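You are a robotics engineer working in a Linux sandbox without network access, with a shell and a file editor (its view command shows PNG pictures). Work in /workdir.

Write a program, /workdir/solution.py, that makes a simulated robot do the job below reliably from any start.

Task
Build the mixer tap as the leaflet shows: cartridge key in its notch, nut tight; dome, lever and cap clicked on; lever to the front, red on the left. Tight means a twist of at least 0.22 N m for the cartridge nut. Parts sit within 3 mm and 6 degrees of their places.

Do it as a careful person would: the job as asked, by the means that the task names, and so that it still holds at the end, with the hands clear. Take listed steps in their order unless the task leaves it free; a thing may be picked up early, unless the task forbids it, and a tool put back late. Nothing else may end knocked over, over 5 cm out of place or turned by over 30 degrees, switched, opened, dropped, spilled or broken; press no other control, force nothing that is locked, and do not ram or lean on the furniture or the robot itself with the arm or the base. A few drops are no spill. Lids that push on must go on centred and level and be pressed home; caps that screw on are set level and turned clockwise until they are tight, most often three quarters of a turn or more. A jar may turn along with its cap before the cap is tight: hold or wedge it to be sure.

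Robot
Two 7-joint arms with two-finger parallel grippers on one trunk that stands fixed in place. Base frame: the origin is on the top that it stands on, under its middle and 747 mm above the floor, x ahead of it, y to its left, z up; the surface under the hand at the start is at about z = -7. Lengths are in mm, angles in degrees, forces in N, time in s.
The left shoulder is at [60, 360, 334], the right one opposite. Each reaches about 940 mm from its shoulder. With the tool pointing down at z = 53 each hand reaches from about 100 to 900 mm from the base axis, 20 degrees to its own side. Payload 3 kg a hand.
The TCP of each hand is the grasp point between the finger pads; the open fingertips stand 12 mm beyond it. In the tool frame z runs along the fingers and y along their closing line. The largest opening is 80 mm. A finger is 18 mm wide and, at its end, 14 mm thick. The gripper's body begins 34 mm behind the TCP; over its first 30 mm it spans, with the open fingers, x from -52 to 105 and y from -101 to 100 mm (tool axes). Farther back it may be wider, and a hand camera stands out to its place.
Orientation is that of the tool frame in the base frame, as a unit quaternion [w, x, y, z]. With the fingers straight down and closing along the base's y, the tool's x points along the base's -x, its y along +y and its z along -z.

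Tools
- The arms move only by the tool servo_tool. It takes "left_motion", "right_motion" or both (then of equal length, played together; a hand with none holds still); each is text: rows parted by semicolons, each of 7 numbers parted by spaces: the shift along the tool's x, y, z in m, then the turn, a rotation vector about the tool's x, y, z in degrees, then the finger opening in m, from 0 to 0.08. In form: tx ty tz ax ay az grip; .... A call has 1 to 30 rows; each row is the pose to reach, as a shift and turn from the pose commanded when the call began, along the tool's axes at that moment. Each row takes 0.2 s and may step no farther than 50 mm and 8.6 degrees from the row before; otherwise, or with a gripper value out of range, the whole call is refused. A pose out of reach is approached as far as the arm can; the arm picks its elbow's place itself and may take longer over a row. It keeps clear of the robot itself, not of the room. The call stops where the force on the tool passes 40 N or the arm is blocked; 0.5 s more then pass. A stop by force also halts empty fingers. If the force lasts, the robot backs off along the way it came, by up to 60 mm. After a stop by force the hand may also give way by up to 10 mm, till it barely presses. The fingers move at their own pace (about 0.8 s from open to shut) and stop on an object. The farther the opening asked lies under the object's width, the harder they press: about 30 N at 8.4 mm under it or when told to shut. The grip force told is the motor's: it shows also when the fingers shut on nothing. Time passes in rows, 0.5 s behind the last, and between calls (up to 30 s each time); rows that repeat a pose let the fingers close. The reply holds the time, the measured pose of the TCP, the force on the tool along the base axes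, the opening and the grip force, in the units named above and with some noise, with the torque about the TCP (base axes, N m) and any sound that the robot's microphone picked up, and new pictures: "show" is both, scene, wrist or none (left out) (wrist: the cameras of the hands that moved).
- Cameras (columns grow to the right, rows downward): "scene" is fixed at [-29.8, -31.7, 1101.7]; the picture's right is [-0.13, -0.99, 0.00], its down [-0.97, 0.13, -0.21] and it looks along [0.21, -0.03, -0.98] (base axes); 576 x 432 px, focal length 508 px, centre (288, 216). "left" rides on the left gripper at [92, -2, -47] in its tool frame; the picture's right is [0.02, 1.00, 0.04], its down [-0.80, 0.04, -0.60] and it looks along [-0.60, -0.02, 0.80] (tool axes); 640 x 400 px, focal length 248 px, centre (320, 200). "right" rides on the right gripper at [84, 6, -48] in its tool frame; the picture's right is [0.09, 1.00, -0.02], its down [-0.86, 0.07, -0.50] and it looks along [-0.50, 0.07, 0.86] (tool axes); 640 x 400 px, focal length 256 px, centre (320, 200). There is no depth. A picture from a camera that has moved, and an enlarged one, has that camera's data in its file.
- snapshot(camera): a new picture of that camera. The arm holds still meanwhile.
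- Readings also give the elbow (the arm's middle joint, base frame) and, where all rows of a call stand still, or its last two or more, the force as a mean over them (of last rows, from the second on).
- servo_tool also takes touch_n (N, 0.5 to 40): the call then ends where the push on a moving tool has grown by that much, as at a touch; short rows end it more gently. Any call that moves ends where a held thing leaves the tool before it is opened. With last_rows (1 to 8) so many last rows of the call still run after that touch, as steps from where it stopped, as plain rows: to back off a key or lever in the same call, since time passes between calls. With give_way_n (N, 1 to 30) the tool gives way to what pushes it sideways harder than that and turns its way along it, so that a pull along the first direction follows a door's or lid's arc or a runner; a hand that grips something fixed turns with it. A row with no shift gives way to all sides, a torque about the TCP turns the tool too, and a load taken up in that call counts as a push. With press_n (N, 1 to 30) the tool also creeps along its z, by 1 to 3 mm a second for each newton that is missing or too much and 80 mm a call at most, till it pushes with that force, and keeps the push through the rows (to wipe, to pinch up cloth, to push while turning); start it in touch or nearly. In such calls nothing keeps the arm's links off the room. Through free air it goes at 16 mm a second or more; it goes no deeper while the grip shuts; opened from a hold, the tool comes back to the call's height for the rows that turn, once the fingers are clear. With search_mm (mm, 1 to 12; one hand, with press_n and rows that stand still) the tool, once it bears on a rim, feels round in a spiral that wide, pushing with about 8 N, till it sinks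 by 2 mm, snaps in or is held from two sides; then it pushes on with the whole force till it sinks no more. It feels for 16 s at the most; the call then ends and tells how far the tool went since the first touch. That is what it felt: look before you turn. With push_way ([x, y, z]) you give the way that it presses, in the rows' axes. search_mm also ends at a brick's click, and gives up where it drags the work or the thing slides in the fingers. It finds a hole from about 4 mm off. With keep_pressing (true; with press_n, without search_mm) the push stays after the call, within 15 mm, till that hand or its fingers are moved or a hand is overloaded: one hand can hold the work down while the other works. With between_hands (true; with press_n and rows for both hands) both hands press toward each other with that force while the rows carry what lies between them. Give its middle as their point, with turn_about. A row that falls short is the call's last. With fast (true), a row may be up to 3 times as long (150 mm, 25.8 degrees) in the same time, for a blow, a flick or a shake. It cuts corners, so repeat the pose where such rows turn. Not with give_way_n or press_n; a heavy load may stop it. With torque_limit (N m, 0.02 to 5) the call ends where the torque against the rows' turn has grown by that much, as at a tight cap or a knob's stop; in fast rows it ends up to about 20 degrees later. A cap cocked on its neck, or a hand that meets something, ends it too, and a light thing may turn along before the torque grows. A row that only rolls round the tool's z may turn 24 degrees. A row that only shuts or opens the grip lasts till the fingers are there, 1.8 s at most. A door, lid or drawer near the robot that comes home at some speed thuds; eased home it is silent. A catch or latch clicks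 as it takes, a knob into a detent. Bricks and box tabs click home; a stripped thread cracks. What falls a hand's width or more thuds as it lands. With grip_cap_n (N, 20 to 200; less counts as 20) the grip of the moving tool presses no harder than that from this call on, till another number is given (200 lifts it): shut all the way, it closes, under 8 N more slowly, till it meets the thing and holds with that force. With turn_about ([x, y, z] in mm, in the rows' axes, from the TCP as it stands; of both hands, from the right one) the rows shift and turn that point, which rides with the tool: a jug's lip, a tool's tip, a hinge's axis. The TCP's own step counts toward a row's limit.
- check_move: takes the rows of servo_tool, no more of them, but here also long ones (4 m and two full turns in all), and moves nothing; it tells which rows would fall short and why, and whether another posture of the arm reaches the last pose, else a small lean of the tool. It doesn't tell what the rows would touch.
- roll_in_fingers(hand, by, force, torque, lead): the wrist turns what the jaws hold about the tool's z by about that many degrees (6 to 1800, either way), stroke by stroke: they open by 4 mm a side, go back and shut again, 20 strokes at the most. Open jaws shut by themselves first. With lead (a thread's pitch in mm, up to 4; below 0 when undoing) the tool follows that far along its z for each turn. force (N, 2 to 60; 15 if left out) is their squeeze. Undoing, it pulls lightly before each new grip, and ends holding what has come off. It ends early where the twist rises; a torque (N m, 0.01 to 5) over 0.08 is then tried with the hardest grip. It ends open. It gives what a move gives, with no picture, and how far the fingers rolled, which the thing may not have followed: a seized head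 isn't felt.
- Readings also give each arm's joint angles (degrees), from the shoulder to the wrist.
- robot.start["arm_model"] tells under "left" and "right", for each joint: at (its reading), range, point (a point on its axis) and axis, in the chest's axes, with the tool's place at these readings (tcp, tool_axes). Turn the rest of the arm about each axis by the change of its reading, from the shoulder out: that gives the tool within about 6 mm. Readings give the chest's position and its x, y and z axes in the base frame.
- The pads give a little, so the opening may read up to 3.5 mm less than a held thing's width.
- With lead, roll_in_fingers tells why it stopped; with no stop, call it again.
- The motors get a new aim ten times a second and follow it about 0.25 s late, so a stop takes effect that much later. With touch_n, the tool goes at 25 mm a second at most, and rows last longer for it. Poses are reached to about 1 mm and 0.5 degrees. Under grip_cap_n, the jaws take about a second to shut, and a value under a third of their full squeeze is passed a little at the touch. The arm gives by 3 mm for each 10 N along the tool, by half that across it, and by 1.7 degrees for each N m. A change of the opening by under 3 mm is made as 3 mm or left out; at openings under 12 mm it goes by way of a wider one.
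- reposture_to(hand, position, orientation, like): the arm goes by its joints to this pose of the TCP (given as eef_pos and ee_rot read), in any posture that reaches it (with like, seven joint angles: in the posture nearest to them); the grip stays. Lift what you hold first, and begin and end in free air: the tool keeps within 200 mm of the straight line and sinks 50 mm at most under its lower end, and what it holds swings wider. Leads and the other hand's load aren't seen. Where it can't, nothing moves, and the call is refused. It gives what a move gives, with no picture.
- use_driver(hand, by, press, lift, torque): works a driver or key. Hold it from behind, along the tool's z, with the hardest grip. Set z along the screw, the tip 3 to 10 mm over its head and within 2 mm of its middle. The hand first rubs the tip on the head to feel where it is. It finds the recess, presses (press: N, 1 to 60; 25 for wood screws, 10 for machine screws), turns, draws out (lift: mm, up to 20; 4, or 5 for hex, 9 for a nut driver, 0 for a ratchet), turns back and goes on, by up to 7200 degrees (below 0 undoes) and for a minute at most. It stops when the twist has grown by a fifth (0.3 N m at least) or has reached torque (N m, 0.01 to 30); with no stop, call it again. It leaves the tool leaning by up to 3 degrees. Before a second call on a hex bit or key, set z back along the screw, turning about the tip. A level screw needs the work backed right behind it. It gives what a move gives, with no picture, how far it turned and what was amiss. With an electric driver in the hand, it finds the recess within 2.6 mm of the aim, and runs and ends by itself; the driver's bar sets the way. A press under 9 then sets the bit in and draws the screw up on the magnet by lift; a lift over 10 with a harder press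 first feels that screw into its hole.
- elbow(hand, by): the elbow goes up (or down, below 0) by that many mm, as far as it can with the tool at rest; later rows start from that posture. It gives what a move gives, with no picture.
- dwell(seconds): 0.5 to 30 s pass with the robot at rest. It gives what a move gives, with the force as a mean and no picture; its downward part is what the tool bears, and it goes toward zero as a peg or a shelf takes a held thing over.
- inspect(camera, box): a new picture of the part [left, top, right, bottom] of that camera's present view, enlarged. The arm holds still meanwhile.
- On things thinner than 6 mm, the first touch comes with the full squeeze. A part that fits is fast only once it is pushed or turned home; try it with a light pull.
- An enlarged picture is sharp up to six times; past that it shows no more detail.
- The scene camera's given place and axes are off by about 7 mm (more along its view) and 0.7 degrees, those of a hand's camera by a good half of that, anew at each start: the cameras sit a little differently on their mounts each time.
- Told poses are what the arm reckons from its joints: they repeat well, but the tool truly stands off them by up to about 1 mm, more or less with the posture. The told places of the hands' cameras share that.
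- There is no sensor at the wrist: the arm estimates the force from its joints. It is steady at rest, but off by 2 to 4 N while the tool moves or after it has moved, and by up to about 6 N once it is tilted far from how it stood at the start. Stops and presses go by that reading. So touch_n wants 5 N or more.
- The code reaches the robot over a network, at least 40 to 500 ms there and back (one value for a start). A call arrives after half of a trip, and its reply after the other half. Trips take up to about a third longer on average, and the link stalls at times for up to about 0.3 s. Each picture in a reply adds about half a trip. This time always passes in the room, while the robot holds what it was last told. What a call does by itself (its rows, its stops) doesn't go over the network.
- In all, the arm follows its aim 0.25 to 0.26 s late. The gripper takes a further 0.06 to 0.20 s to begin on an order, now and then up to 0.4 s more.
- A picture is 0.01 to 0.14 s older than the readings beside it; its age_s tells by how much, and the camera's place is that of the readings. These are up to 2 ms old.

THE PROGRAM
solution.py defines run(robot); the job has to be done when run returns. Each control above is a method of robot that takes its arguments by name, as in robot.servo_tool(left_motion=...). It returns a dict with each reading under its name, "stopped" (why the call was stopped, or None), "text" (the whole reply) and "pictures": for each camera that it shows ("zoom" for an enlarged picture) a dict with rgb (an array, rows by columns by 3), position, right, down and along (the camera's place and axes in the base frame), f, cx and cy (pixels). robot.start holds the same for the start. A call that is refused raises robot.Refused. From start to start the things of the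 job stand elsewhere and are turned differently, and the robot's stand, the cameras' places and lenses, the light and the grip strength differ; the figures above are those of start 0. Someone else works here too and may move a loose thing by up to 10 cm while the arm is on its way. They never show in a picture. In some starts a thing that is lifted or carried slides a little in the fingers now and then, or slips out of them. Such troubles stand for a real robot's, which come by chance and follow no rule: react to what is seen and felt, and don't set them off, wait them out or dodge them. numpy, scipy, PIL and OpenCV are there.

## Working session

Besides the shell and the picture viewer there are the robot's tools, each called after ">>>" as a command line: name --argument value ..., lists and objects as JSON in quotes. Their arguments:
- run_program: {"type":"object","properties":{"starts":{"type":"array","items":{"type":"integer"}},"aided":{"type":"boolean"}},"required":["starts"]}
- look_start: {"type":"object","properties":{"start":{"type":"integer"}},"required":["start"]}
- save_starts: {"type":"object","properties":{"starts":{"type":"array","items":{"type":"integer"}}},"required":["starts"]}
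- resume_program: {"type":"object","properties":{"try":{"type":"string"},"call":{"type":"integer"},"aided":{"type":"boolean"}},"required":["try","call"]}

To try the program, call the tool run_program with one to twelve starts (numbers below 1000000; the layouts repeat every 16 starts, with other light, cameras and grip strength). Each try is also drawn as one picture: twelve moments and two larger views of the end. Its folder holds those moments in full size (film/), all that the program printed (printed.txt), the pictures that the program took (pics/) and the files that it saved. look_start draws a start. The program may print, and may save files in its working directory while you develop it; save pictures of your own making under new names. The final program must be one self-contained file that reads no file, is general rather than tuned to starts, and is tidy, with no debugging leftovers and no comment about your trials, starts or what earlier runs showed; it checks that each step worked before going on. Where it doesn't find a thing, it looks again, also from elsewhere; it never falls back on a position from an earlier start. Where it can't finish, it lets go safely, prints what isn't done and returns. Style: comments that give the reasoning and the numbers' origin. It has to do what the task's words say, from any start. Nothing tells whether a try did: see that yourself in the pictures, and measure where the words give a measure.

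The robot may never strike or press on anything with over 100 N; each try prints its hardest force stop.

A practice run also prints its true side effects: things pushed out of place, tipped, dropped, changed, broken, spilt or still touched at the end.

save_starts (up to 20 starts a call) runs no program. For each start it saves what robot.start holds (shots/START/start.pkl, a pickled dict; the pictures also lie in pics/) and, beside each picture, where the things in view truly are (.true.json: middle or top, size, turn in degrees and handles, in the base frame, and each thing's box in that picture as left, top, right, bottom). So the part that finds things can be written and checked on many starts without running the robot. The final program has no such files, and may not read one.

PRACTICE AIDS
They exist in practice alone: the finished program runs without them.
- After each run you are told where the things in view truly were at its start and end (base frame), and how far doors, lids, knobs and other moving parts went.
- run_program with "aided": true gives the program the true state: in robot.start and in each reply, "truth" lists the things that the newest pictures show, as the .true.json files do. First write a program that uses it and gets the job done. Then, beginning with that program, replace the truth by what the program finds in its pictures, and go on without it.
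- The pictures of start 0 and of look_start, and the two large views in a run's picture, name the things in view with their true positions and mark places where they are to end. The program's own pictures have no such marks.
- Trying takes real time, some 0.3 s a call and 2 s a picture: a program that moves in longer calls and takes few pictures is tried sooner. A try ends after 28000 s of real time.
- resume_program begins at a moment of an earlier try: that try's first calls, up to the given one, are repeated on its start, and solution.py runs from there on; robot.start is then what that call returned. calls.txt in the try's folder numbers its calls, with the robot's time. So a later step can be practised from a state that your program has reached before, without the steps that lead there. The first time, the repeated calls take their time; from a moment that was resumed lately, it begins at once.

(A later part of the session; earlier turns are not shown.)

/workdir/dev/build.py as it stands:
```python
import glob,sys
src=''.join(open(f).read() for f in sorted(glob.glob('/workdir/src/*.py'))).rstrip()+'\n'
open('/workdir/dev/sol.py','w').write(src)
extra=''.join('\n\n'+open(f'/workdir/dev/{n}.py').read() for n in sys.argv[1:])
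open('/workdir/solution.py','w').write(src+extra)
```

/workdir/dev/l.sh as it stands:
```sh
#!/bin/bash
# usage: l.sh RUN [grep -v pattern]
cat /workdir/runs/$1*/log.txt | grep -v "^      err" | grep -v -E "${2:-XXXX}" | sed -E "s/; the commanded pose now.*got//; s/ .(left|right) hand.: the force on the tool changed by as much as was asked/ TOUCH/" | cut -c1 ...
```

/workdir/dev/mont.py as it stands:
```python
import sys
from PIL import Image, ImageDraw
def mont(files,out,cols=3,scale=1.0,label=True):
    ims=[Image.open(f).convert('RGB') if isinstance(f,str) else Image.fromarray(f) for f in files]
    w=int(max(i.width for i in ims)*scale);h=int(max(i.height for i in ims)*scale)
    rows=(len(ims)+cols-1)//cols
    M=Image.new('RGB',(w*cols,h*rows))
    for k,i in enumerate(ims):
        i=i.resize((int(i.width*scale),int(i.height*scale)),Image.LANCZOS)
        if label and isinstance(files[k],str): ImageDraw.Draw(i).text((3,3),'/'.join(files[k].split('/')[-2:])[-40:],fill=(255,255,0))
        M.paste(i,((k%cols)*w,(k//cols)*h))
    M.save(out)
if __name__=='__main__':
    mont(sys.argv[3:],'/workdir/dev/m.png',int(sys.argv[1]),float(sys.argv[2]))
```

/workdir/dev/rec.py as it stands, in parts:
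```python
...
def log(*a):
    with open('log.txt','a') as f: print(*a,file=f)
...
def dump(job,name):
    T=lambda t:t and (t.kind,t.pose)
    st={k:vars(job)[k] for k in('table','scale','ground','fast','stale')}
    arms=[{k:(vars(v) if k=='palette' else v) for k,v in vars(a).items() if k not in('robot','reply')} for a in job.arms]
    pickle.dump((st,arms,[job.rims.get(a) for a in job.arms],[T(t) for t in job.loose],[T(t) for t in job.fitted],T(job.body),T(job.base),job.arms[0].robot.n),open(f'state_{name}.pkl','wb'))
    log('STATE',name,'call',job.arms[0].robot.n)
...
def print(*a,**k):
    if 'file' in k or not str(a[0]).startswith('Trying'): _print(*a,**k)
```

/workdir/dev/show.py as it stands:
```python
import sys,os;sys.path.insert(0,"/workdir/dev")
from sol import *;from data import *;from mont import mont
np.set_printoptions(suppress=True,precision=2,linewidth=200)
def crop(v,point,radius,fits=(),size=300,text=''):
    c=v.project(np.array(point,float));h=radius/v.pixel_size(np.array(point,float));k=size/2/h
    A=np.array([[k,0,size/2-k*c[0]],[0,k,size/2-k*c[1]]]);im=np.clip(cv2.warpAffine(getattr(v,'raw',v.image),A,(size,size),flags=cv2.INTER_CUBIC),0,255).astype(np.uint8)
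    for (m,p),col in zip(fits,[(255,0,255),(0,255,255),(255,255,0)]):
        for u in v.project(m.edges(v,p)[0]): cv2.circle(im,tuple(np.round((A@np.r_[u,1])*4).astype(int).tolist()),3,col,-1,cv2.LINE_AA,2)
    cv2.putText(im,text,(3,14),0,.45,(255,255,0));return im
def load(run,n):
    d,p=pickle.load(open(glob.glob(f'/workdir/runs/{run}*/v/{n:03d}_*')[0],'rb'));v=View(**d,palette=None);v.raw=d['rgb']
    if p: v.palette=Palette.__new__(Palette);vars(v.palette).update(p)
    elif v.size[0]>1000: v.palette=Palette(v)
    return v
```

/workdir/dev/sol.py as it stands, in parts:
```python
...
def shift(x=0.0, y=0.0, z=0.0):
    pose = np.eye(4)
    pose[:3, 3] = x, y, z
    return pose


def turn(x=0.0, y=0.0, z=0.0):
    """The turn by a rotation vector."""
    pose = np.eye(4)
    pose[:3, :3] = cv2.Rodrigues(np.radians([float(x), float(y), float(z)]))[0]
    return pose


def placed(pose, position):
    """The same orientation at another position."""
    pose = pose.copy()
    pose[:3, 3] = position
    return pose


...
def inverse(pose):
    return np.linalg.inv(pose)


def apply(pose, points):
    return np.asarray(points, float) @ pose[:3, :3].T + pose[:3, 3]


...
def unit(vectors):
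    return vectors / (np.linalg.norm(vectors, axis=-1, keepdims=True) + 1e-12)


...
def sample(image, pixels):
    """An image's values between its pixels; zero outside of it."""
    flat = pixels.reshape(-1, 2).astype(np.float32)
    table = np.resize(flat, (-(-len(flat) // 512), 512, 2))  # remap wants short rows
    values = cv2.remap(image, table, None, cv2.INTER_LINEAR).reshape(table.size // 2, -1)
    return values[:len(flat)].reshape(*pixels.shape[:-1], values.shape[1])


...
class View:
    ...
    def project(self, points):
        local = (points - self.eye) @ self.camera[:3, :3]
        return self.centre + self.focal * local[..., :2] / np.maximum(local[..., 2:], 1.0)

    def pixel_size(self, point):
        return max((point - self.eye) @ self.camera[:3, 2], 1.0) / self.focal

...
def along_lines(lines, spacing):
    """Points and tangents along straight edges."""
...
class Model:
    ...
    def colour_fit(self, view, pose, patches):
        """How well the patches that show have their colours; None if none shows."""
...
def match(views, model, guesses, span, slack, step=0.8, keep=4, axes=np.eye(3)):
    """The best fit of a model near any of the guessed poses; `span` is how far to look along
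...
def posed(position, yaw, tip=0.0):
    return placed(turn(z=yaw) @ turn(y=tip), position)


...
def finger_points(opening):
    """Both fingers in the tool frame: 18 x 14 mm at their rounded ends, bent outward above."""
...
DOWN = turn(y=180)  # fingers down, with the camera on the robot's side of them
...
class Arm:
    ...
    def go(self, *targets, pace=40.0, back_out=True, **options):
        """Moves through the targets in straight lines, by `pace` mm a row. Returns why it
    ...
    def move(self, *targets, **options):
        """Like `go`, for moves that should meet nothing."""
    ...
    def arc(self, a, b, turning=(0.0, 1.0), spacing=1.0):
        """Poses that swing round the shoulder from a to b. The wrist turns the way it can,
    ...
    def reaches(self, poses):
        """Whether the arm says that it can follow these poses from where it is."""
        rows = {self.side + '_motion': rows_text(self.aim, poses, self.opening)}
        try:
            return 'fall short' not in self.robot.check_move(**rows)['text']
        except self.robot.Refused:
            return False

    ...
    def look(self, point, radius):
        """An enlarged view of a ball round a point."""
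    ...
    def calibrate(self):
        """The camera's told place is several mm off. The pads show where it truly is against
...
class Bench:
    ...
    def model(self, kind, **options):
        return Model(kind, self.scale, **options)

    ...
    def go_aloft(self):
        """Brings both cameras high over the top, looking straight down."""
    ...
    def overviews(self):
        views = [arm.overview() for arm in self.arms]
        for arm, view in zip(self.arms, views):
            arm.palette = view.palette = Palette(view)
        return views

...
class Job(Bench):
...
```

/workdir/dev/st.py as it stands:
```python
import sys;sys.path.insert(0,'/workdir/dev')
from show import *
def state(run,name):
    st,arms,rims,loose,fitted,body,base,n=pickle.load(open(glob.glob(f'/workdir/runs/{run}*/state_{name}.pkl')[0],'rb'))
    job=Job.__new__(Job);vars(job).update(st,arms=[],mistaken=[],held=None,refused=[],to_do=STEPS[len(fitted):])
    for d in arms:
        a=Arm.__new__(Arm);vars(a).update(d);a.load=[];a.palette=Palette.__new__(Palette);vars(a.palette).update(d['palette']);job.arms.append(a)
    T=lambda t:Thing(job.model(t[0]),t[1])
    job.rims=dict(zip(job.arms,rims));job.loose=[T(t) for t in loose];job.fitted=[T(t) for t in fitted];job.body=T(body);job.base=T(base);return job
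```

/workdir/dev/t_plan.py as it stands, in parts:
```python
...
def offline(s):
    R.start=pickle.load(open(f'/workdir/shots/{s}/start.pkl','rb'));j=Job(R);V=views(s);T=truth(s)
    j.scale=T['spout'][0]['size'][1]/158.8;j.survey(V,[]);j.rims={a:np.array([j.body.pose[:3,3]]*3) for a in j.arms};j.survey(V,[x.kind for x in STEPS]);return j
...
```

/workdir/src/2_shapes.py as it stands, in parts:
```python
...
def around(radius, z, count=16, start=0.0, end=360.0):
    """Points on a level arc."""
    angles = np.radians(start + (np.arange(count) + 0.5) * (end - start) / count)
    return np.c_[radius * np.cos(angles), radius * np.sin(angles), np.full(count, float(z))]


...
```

View /workdir/dev/m.png

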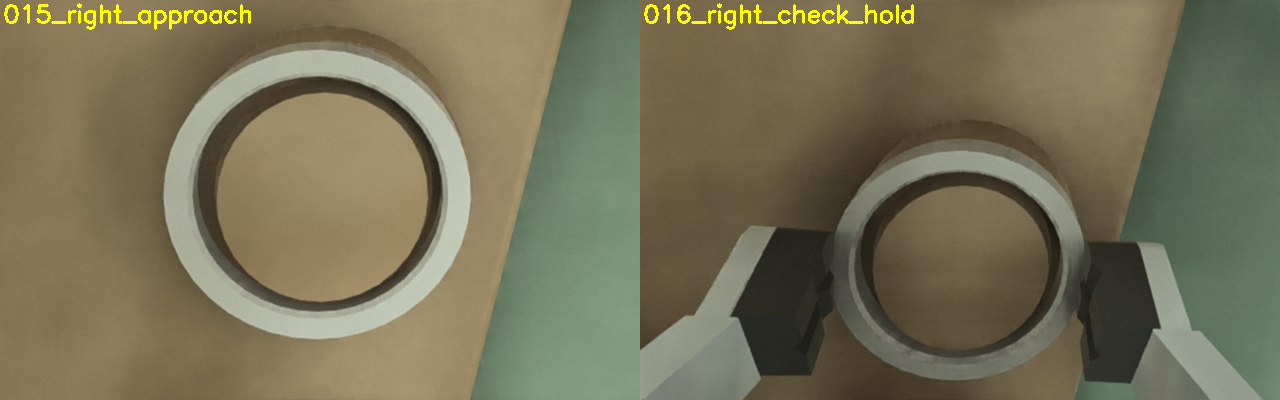

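```bash
cd /workdir && for s in 4 6 10 15; do echo == $s; W=130 dev/l.sh 032_start$s "^ #|   view|FIND" | grep -B$([ $s = 4 ] && echo 4 || echo 1) -E "TROUBLE.*(seen|steady|sit well)"; done
```

```text
== 4
LOCATE spout v23 [181.2 194.3 35.8|y-78.4 l9.6] -> [179.5 193.9 37.4|y-81.4 l12.7] 0.74
LOCATE spout v24 [179.5 193.9 37.4|y-81.4 l12.7] -> [180.6 194.1 37.9|y-80.9 l13.2] 0.84
LOCATE spout v25 [180.6 194.1 37.9|y-80.9 l13.2] -> [179.6 193.9 37.3|y-81.3 l12.9] 0.73
LOCATE spout v26 [179.6 193.9 37.3|y-81.3 l12.9] -> [180.4 194.1 37.8|y-80.9 l13.1] 0.84
TROUBLE no steady way to take the spout
== 6
LOCATE nut v35 [370.0 -159.5 15.0|y-44.8 l0.2] -> [370.0 -159.5 15.0|y-44.8 l0.2] 0.2
TROUBLE the cartridge nut is not where it was seen
== 10
HOLD dome v69 [-2.6 -0.2  4.9] [-0.5  9.7  0.3] 0.48 w 52.1
TROUBLE the dome does not sit well in the fingers
== 15
LOCATE cartridge v42 [243.6 -85.1 31.1|y-75.2 l0.0] -> [243.6 -85.1 31.1|y-75.2 l0.0] 0.0
TROUBLE the cartridge is not where it was seen
--
LOCATE dome v62 [228.7 392.3 41.6|y3.8 l0.0] -> [228.7 392.3 41.6|y3.8 l0.0] 0.47
TROUBLE the dome is not where it was seen
```

```bash
cd /workdir && cat > dev/vs.py <<'EOF'
# usage: vs.py scale run:n ...
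import sys;sys.path.insert(0,'/workdir/dev')
import glob,pickle,cv2
from mont import mont
sc=float(sys.argv[1]);ims=[]
for a in sys.argv[2:]:
    run,n=a.split(':');f=glob.glob(f'/workdir/runs/{run.replace("_","_start")}/v/{int(n):03d}_*')[0];im=pickle.load(open(f,'rb'))[0]['rgb'].copy()
    if im.shape[1]>640: im=cv2.resize(im,(640,400),interpolation=cv2.INTER_AREA)
    cv2.putText(im,a+f.split('/')[-1][3:-4],(3,22),0,.8,(255,255,0),2);ims.append(im)
mont(ims,'/workdir/dev/m.png',min(len(ims),int(1300/(640*sc))),sc)
EOF
python3 dev/vs.py .5 032_6:35 032_10:69 032_15:42 032_15:62; grep -E "LOCATE nut" runs/032_start6/log.txt;  grep -E "LOCATE cartr" runs/032_start15/log.txt; grep -E "(HOLD|PLAN|LOCATE) (dome|right|left)" runs/032_start10/log.txt | tail -8; cat runs/032*/log.txt | grep -E "^HOLD" | awk '{k=$2; s=$(NF-2); a[k]=a[k]" "s} END{for(k in a) print k, a[k]}' | sed 's/0\././g'
```

```text
LOCATE nut v21 [237.3 3.9 15.4|y0.0 l0.0] -> [235.8 3.8 15.1|y-0.0 l0.1] 0.85
LOCATE nut v35 [370.0 -159.5 15.0|y-44.8 l0.2] -> [370.0 -159.5 15.0|y-44.8 l0.2] 0.2
LOCATE nut v38 [413.2 -129.2 15.3|y-0.0 l0.0] -> [411.8 -129.0 15.2|y0.0 l0.0] 0.86
LOCATE cartridge v42 [243.6 -85.1 31.1|y-75.2 l0.0] -> [243.6 -85.1 31.1|y-75.2 l0.0] 0.0
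LOCATE cartridge v45 [162.2 -25.8 31.1|y-79.2 l0.0] -> [161.7 -25.2 30.6|y-76.9 l0.0] 0.91
PLAN right 0 [282.2 307.4 28.4|y45.0 l0.4] rel [-0.0 -0.0 5.0|y45.0 l0.0] 
LOCATE dome v68 [282.7 -69.9 24.1|y-50.6 l0.0] -> [283.0 -69.7 23.4|y-50.6 l0.3] 0.68
PLAN right 0 [283.1 -69.6 12.3|y9.4 l0.3] rel [-0.0 -0.0 -11.1|y60.0 l0.0] 
HOLD dome v69 [-2.6 -0.2  4.9] [-0.5  9.7  0.3] 0.48 w 52.1
LOCATE dome v72 [283.1 -69.4 24.1|y-38.4 l0.0] -> [282.9 -69.3 23.6|y-38.4 l0.3] 0.63
PLAN right 0 [282.9 -69.3 12.5|y6.6 l0.3] rel [-0.0 -0.0 -11.1|y45.0 l0.0] 
HOLD dome v73 [ 0.5 -0.4 -0.3] [ 0.  -0.4  0. ] 0.66 w 52.5
HOLD dome v74 [-0.1  0.1  0.4] [ 0.6 -0.4  0. ] 0.6 w 52.5
cap  .9 .85 .85 .89 .85 .83 .86 .86 .68 .73
nut  .75 .83 .77 .75 .77 .76 .81 .78 .81 .8 .8 .76 .78 .8 .81 .81
cartridge  .7 .81 .88 .74 .84 .71 .66 .81 .87 .96 .69 .78 .81 .8 .74 .7 .81
ring  .85 .85 .61 .98 .83 .81 .72 .91 .96 .84 .82 .69 .76 .67 .93 .74 .92 .82 .85 .76 .88 .81 .88 .78 .86 .78 .82 .68 .88 .81
spout  .69 .73 .75 .79 .88 .85 .77 .69 .9 .91 .87 .82 .88 .83
lever  .71 .76 .76 .78 .78 .83 .79 .76 .77 .71 .74
dome  .48 .66 .6 .67 .72 .85 .76 .76 .73 .77 .82 .94 .85 .84 .81
stop  .79 .74 .85 .77 .87 .86 .9 .92 .85 .87 .81 .8 .84 .86
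```

View /workdir/dev/m.png

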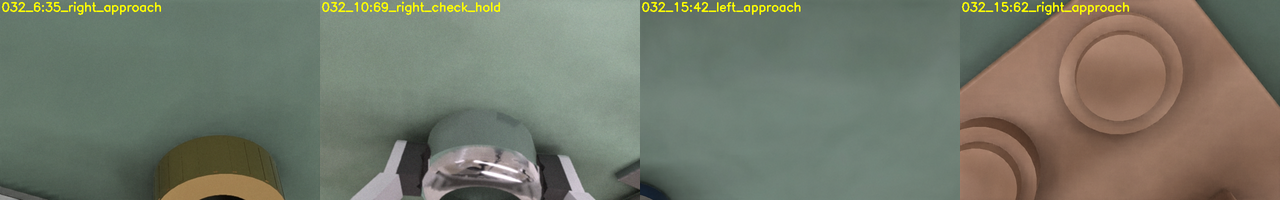

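```bash
cd /workdir
cat > dev/x5.py <<'EOF'
def run(robot):
    j=Job(robot);L,R=j.arms;j.go_aloft()
    for a in j.arms: a.calibrate()
    j.overviews()
    # left camera looks along -y at the right hand
    cam=np.eye(4);cam[:3,2]=(0,-1,0);cam[:3,1]=(0,0,1);cam[:3,0]=np.cross(cam[:3,1],cam[:3,2]);cam[:3,3]=(400,130,380)
    R.opening=30;R.move(shift(400,-300,400)@DOWN);L.opening=80;L.move(shift(400,300,450)@DOWN)
    cam=placed(turn(x=20)@cam,cam[:3,3])
    L.go(cam@inverse(L.mount),back_out=False)
    for yaw in (0,-90,90):
        R.go(shift(400,-150,320)@turn(z=yaw)@DOWN,back_out=False);v=L.look(apply(R.pose,(20*(yaw==0),0,-60)),95)
        pickle.dump((R.pose,R.mount,R.width),open('hand%d.pkl'%v.n,'wb'))
    R.go(shift(400,-400,400)@DOWN);L.go(shift(400,300,450)@DOWN)
    L.go(shift(150,100,230)@turn(z=-90)@DOWN,back_out=False);L.look((60,0,50),90)
    L.go(shift(300,10,220)@turn(z=-150)@DOWN,back_out=False);L.look((60,0,50),90)
    fingers=finger_points(61)
    for a,o in ((L,R),(R,L)):
        o.go(shift(400,500*o.sign,400)@DOWN)
        for yaw0 in (0,180):
            a.go(*a.arc(a.aim,shift(250,11,220)@turn(z=yaw0)@DOWN)[1:],back_out=False)
            for yaw in (-15,0,15):
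                line=''
                for tilt in (range(-10,-41,-10) if yaw0 else range(30,71,10)):
                    ok=[]
                    for x in (106,111,116,126,136,150):
                        t=DOWN@turn(y=tilt);p=shift(x,11,4-apply(t,fingers)[:,2].min())@turn(z=yaw0+yaw)@t
                        if a.reaches([shift(30,0,40)@p,p]): ok.append(x);break
                    line+=' %d:%s'%(tilt,ok and ok[0])
                log('PROBE',a.side,yaw0+yaw,line)
EOF
python3 dev/build.py rec x5 guard
```

```text
(no output)
```

>>> run_program --starts '[31]' --aided true

```text
start 31: the program ran to its end; ended at 91 s after 111 calls; force stops 0; side effects: none; picture: runs/033_start31/film.png
truly, at the start (base frame, mm): glide ring middle [226.0, 396.0, 19.0], turned -83.0 degrees; swivel spout middle [12.0, 168.0, 20.0], turned -95.0 degrees; glide ring middle [240.0, 322.0, 19.0], turned 93.0 degrees; mixer cartridge middle [243.0, -86.0, 29.0], turned -166.0 degrees; heat stop ring middle [253.0, 255.0, 20.0], turned -155.0 degrees; cartridge nut middle [49.0, -140.0, 6.0], turned 115.0 degrees; dome cover middle [106.0, 11.0, 11.0], turned 63.0 degrees; mixer lever middle [335.0, 146.0, 13.0], turned 154.0 degrees; red and blue index cap middle [177.0, -198.0, 3.0], turned -65.0 degrees; leaflet middle [536.0, 149.0, 129.0], turned -75.0 degrees; tap parts board middle [283.0, 333.0, 14.0], turned -79.0 degrees; tap grease carton middle [507.0, 704.0, 17.0], turned -73.0 degrees
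truly, at the end (base frame, mm): glide ring middle [226.0, 396.0, 19.0], turned -83.0 degrees; swivel spout middle [12.0, 168.0, 20.0], turned -95.0 degrees; glide ring middle [240.0, 322.0, 19.0], turned 93.0 degrees; mixer cartridge middle [243.0, -86.0, 29.0], turned -166.0 degrees; heat stop ring middle [253.0, 255.0, 20.0], turned -155.0 degrees; cartridge nut middle [49.0, -140.0, 6.0], turned 115.0 degrees; dome cover middle [106.0, 11.0, 11.0], turned 63.0 degrees; mixer lever middle [335.0, 146.0, 13.0], turned 154.0 degrees; red and blue index cap middle [177.0, -198.0, 3.0], turned -65.0 degrees; tap parts board middle [283.0, 333.0, 14.0], turned -79.0 degrees; leaflet middle [536.0, 149.0, 129.0], turned -75.0 degrees
```

```bash
cd /workdir && grep PROBE runs/033*/log.txt; cat > /tmp/t.py <<'EOF'
from show import *
ims=[]
def ortho(v,pose,ax,r0,r1,off=0,k=2.6):
    a,b=np.meshgrid(np.arange(r0[0],r0[1],1/k),np.arange(r1[0],r1[1],np.sign(r1[1]-r1[0])/k));p=np.zeros((*a.shape,3));p[...,ax]=a;p[...,2]=b;p[...,1-ax]=off
    im=sample(v.raw.astype(np.float32),v.project(apply(pose,p))).astype(np.uint8)
    for x in range(-200,200,20):
        u=int((x-r0[0])*k);im[:,max(u,0):max(u+1,0)][::3]=(255,0,0);cv2.putText(im,str(x),(u,12),0,.35,(255,255,0))
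        u=int(abs(x-r1[0])*k) if min(r1)<x<max(r1) else -9
        if u>0: im[u:u+1,::3]=(255,0,0);cv2.putText(im,str(x),(0,u),0,.35,(255,255,0))
    return im
for n,ax,r in((9,0,(-100,140)),(10,1,(-120,120)),(11,1,(-120,120))):
    pose,mount,w=pickle.load(open(f'/workdir/runs/033_start31/hand{n}.pkl','rb'));v=load('033',n);e=apply(inverse(pose),v.eye);print(mount[:3,3],e)
    ims.append(ortho(v,pose,ax,r,(-135,15),0 if ax==0 else (80 if e[0]>0 else -50)))
v=load('033',12);print(v.eye);ims.append(cv2.resize(v.raw,ims[0].shape[1::-1]))
mont(ims,'/workdir/dev/m.png',2,1)
EOF
dev/py /tmp/t.py
```

```text
PROBE left -15  30:106 40:106 50:106 60:106 70:106
PROBE left 0  30:106 40:106 50:106 60:106 70:106
PROBE left 15  30:106 40:106 50:106 60:106 70:106
PROBE left 165  -10:106 -20:106 -30:106 -40:106
PROBE left 180  -10:106 -20:106 -30:106 -40:106
PROBE left 195  -10:106 -20:106 -30:106 -40:106
PROBE right -15  30:106 40:106 50:106 60:106 70:106
PROBE right 0  30:106 40:106 50:106 60:106 70:106
PROBE right 15  30:106 40:106 50:106 60:106 70:106
PROBE right 165  -10:106 -20:106 -30:106 -40:106
PROBE right 180  -10:106 -20:106 -30:106 -40:106
PROBE right 195  -10:106 -20:106 -30:106 -40:106
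[ 89.76  -2.17 -55.34] [ -0.05 279.34 -60.32]
[ 89.76  -2.17 -55.34] [280.23  -1.26 -60.82]
[ 89.76  -2.17 -55.34] [-279.64   -0.72  -59.82]
[147.99 186.91 274.2 ]
```

View /workdir/dev/m.png

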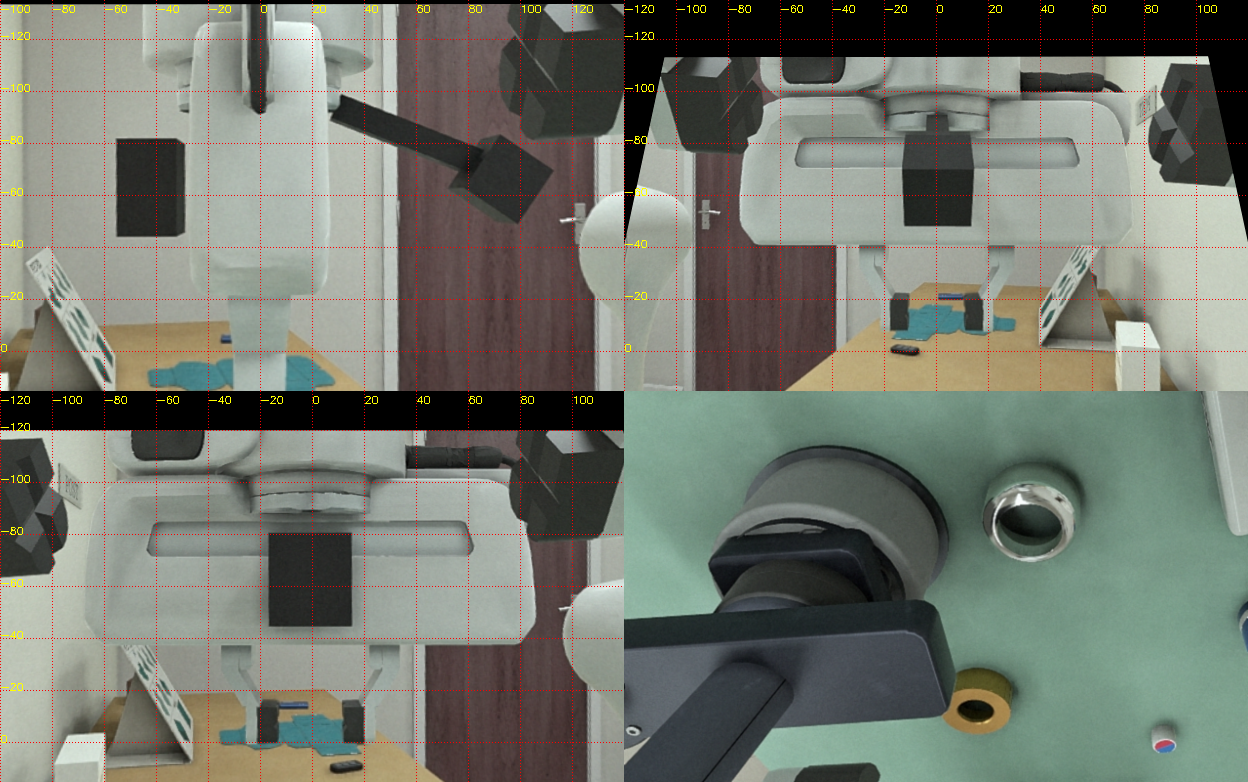

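```bash
cd /workdir && cat > /tmp/t.py <<'EOF'
from show import *
ims=[]
for run,n in (('033',12),('033',13),('032_start0',7),('032_start3',8)):
    v=load(run,n)
    class M:
        def edges(v,p): return np.vstack([along_lines([((80,-28,100),(80,28,100)),((0,28,100),(80,28,100)),((0,-28,100),(80,-28,100))],3)[0],around(58,0,60),around(50,45,60)]),0
    ims.append(crop(v,(50,0,60),85,[(M,None)],320))
mont(ims,'/workdir/dev/m.png',4,1)
for s in range(16):
    st=pickle.load(open(f'/workdir/shots/{s}/start.pkl','rb'));print(s,np.round(st['pictures']['scene']['position']),end=' ')
EOF
dev/py /tmp/t.py
```

```text
0 [ -30.  -32. 1102.] 1 [ 123. -745.  784.] 2 [ -17.  143. 1060.] 3 [  11. -157. 1050.] 4 [ 82. -91. 991.] 5 [  41.   18. 1049.] 6 [  34.  259. 1073.] 7 [-182.  -53. 1390.] 8 [-176.   -5. 1317.] 9 [-157.   68. 1354.] 10 [ -75.   38. 1028.] 11 [ -39.   41. 1023.] 12 [ -91.  186. 1043.] 13 [ -38.    2. 1038.] 14 [  34.  -69. 1018.] 15 [  32. -102. 1049.] 
```

View /workdir/dev/m.png

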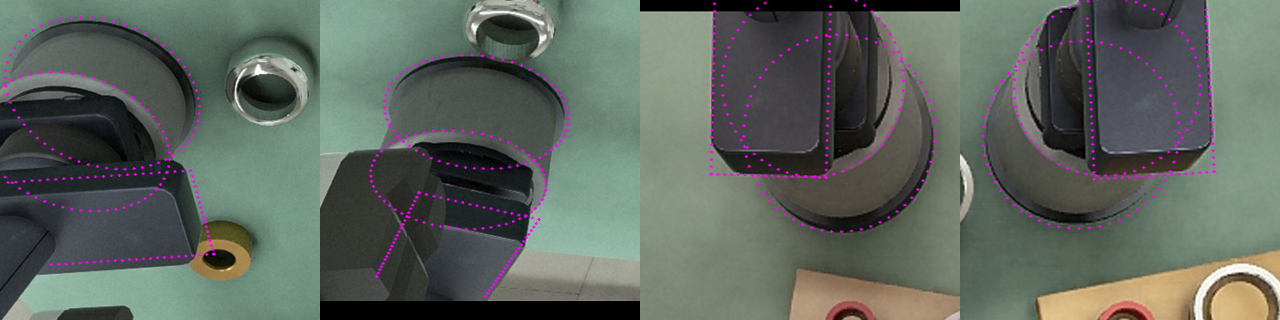

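```bash
cd /workdir && cat > /tmp/t.py <<'EOF'
from show import *
def ray(run,n,u):
    v=load(run,n);P=np.array((50.,0,60));c=v.project(P);k=160/(85/v.pixel_size(P));px=c+(np.array(u)-160)/k
    return v.eye,unit(v.camera[:3,:3]@np.r_[(px-v.centre)/v.focal,1])
for L in ([('033',12,(183,190)),('032_start0',7,(183,151)),('032_start3',8,(247,151))],[('033',12,(196,262)),('032_start0',7,(74,151)),('032_start3',8,(137,151))]):
    R=[ray(*l) for l in L];A=sum(np.eye(3)-np.outer(d,d) for e,d in R);p=np.linalg.solve(A,sum((np.eye(3)-np.outer(d,d))@e for e,d in R));print(p,[np.linalg.norm(np.cross(p-e,d)).round(1) for e,d in R])
EOF
dev/py /tmp/t.py
cat > /tmp/t2.py <<'EOF'
from st import *
import re
out={}
for run in sorted(glob.glob('/workdir/runs/032*')):
    name=run.split('/')[-1];j=state(name+'/../'+name,0)
    for l in open(run+'/log.txt'):
        m=re.match(r'LOCATE (\w+) v(\d+) .* -> \[(\S+) (\S+) (\S+)\|y(\S+) l(\S+)\] (\S+)',l)
        if m:
            k=m[1];x,y,z,yaw,tip,sh=map(float,m.groups()[2:]);v=load(name,int(m[2]));M=j.model(k);p=posed((x,y,z),yaw,tip*(k=='spout'))
            if sh>.5: out.setdefault(k,[]).append((M.colour_fit(v,p,M.shape.colours[:1]),M.colour_fit(v,p,M.shape.colours),sh))
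for k,o in out.items(): print(k,np.sort(np.array(o,float),axis=0)[[0,1,len(o)//2]].T.ravel())
EOF
dev/py /tmp/t2.py
```

```text
[ 73.76  24.66 106.08] [np.float64(3.9), np.float64(4.6), np.float64(2.2)]
[ 70.88 -26.75 104.3 ] [np.float64(1.8), np.float64(2.1), np.float64(2.2)]
ring [0.54 0.54 1.   0.39 0.52 0.87 0.91 0.92 0.97]
cartridge [0.93 0.98 1.   0.61 0.64 0.98 0.85 0.87 0.88]
cap [1.   1.   1.   0.2  0.93 1.   0.86 0.87 0.9 ]
spout [0.46 0.69 1.   0.44 0.51 0.72 0.67 0.69 0.75]
nut [1.   1.   1.   0.2  0.95 0.97 0.84 0.85 0.86]
stop [1.   1.   1.   1.   1.   1.   0.87 0.89 0.9 ]
dome [0.95 1.   1.   0.92 0.95 1.   0.63 0.66 0.79]
lever [0.73 1.   1.   0.73 1.   1.   0.54 0.66 0.66]
```

```bash
cd /workdir && for s in 2 3 5 10 15; do echo == $s; grep -h "check_move.*fall short" runs/032_start$s/log.txt | sed -E 's/^ #([0-9]+)[0-9] check_move (.) [0-9]+ .*fall short: (rows? [0-9]+[^(]*)\(([^;]*);.*/\1x \2 \4/' | cut -c1-90 | uniq -c | awk '{n=$1;$1="";c=$2;$2="";a[$0]+=n; w[$0]=w[$0]" "c} END{for(k in a) print a[k],k,substr(w[k],1,60)}'; done; grep -m2 "check_move.*fall short" runs/032_start2/log.txt | cut -c1-400
```

```text
== 2
4   r row 12: the arm would meet the other arm  13x 14x 14x
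1   r row 12: the arm would meet the robot's body  14x
18   r row 11: the arm would meet the other arm  12x 12x 13x 14x 14x
3   l row 10: the arm is stretched  18x
1   l row 11: the arm is stretched  18x
2   l row 11: the arm would meet the other arm  18x
7   r row 11: the arm would meet the robot's body  12x 13x 14x 14x
== 3
4   l row 14: the arm would meet the other arm  28x
6   l row 11: the arm would meet the other arm  27x 28x
== 5
4   l row 11: the arm would meet the robot's body  28x 28x
3   l row 12: the arm would meet the other arm  26x 26x 27x
2   l row 14: the arm would meet the other arm  28x
39   l row 11: the arm would meet the other arm  24x 25x 26x 26x 26x 27x 27x 28x 28x
== 10
1   r row 4: joint 1 at its end (1 is at the shoulder)  16x
9   r row 12: the arm would meet the other arm  25x 26x 26x 26x 27x 27x 27x
1   r row 6: joint 1 at its end (1 is at the shoulder)  17x
2   l row 9: the arm would meet the other arm  35x
1   r row 12: the arm would meet the robot's body  25x
2   l row 11: the arm would meet the robot's body  37x
9   r row 11: the arm would meet the other arm  25x 25x 26x 26x 26x 27x 27x
1   r row 5: joint 1 at its end (1 is at the shoulder)  16x
1   r row 7: joint 1 at its end (1 is at the shoulder)  16x
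12   l row 11: the arm would meet the other arm  36x 37x
1   r row 11: the arm would meet the robot's body  27x
== 15
4   r row 10: the arm is stretched  34x 52x
20   r row 11: the arm is stretched  26x 31x 32x 34x 35x 37x 37x 38x 41x 42x 49x
1   r row 13: the arm would meet the robot's body  10x
1   r row 5: the arm is stretched  29x
31   r row 12: the arm would meet the other arm  9x 9x 24x 26x 27x 28x 28x 33x 36x 36x 37x 40x 41x 42x 43x 4
1   r row 7: the arm would meet the other arm  29x
206   r row 11: the arm would meet the other arm  8x 8x 9x 9x 23x 24x 24x 25x 26x 27x 28x 30x 30x 31x 31x 32x
2   r row 6: the arm would meet the other arm  22x
8   r row 10: the arm would meet the other arm  30x 31x 37x 38x 40x 47x
16   r row 14: the arm would meet the other arm  28x 31x 32x 39x 41x 47x 48x 76x 77x
1   r row 13: the arm is stretched  39x
1   r row 12: the arm is stretched  35x
19   r row 13: the arm would meet the other arm  7x 8x 8x 8x 9x 9x 10x
2   r row 6: the arm would meet the robot's body  6x
 #120 check_move r 18   right hand would fall short: row 11, 12, 14 (row 11: the arm would meet the other arm; short by 10.0 mm and 1.0 degrees; another posture of the arm reaches the last pose)
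 #121 check_move r 18   right hand would fall short: row 11, 12, 14 (row 11: the arm would meet the other arm; short by 10.0 mm and 1.0 degrees; another posture of the arm reaches the last pose)
```

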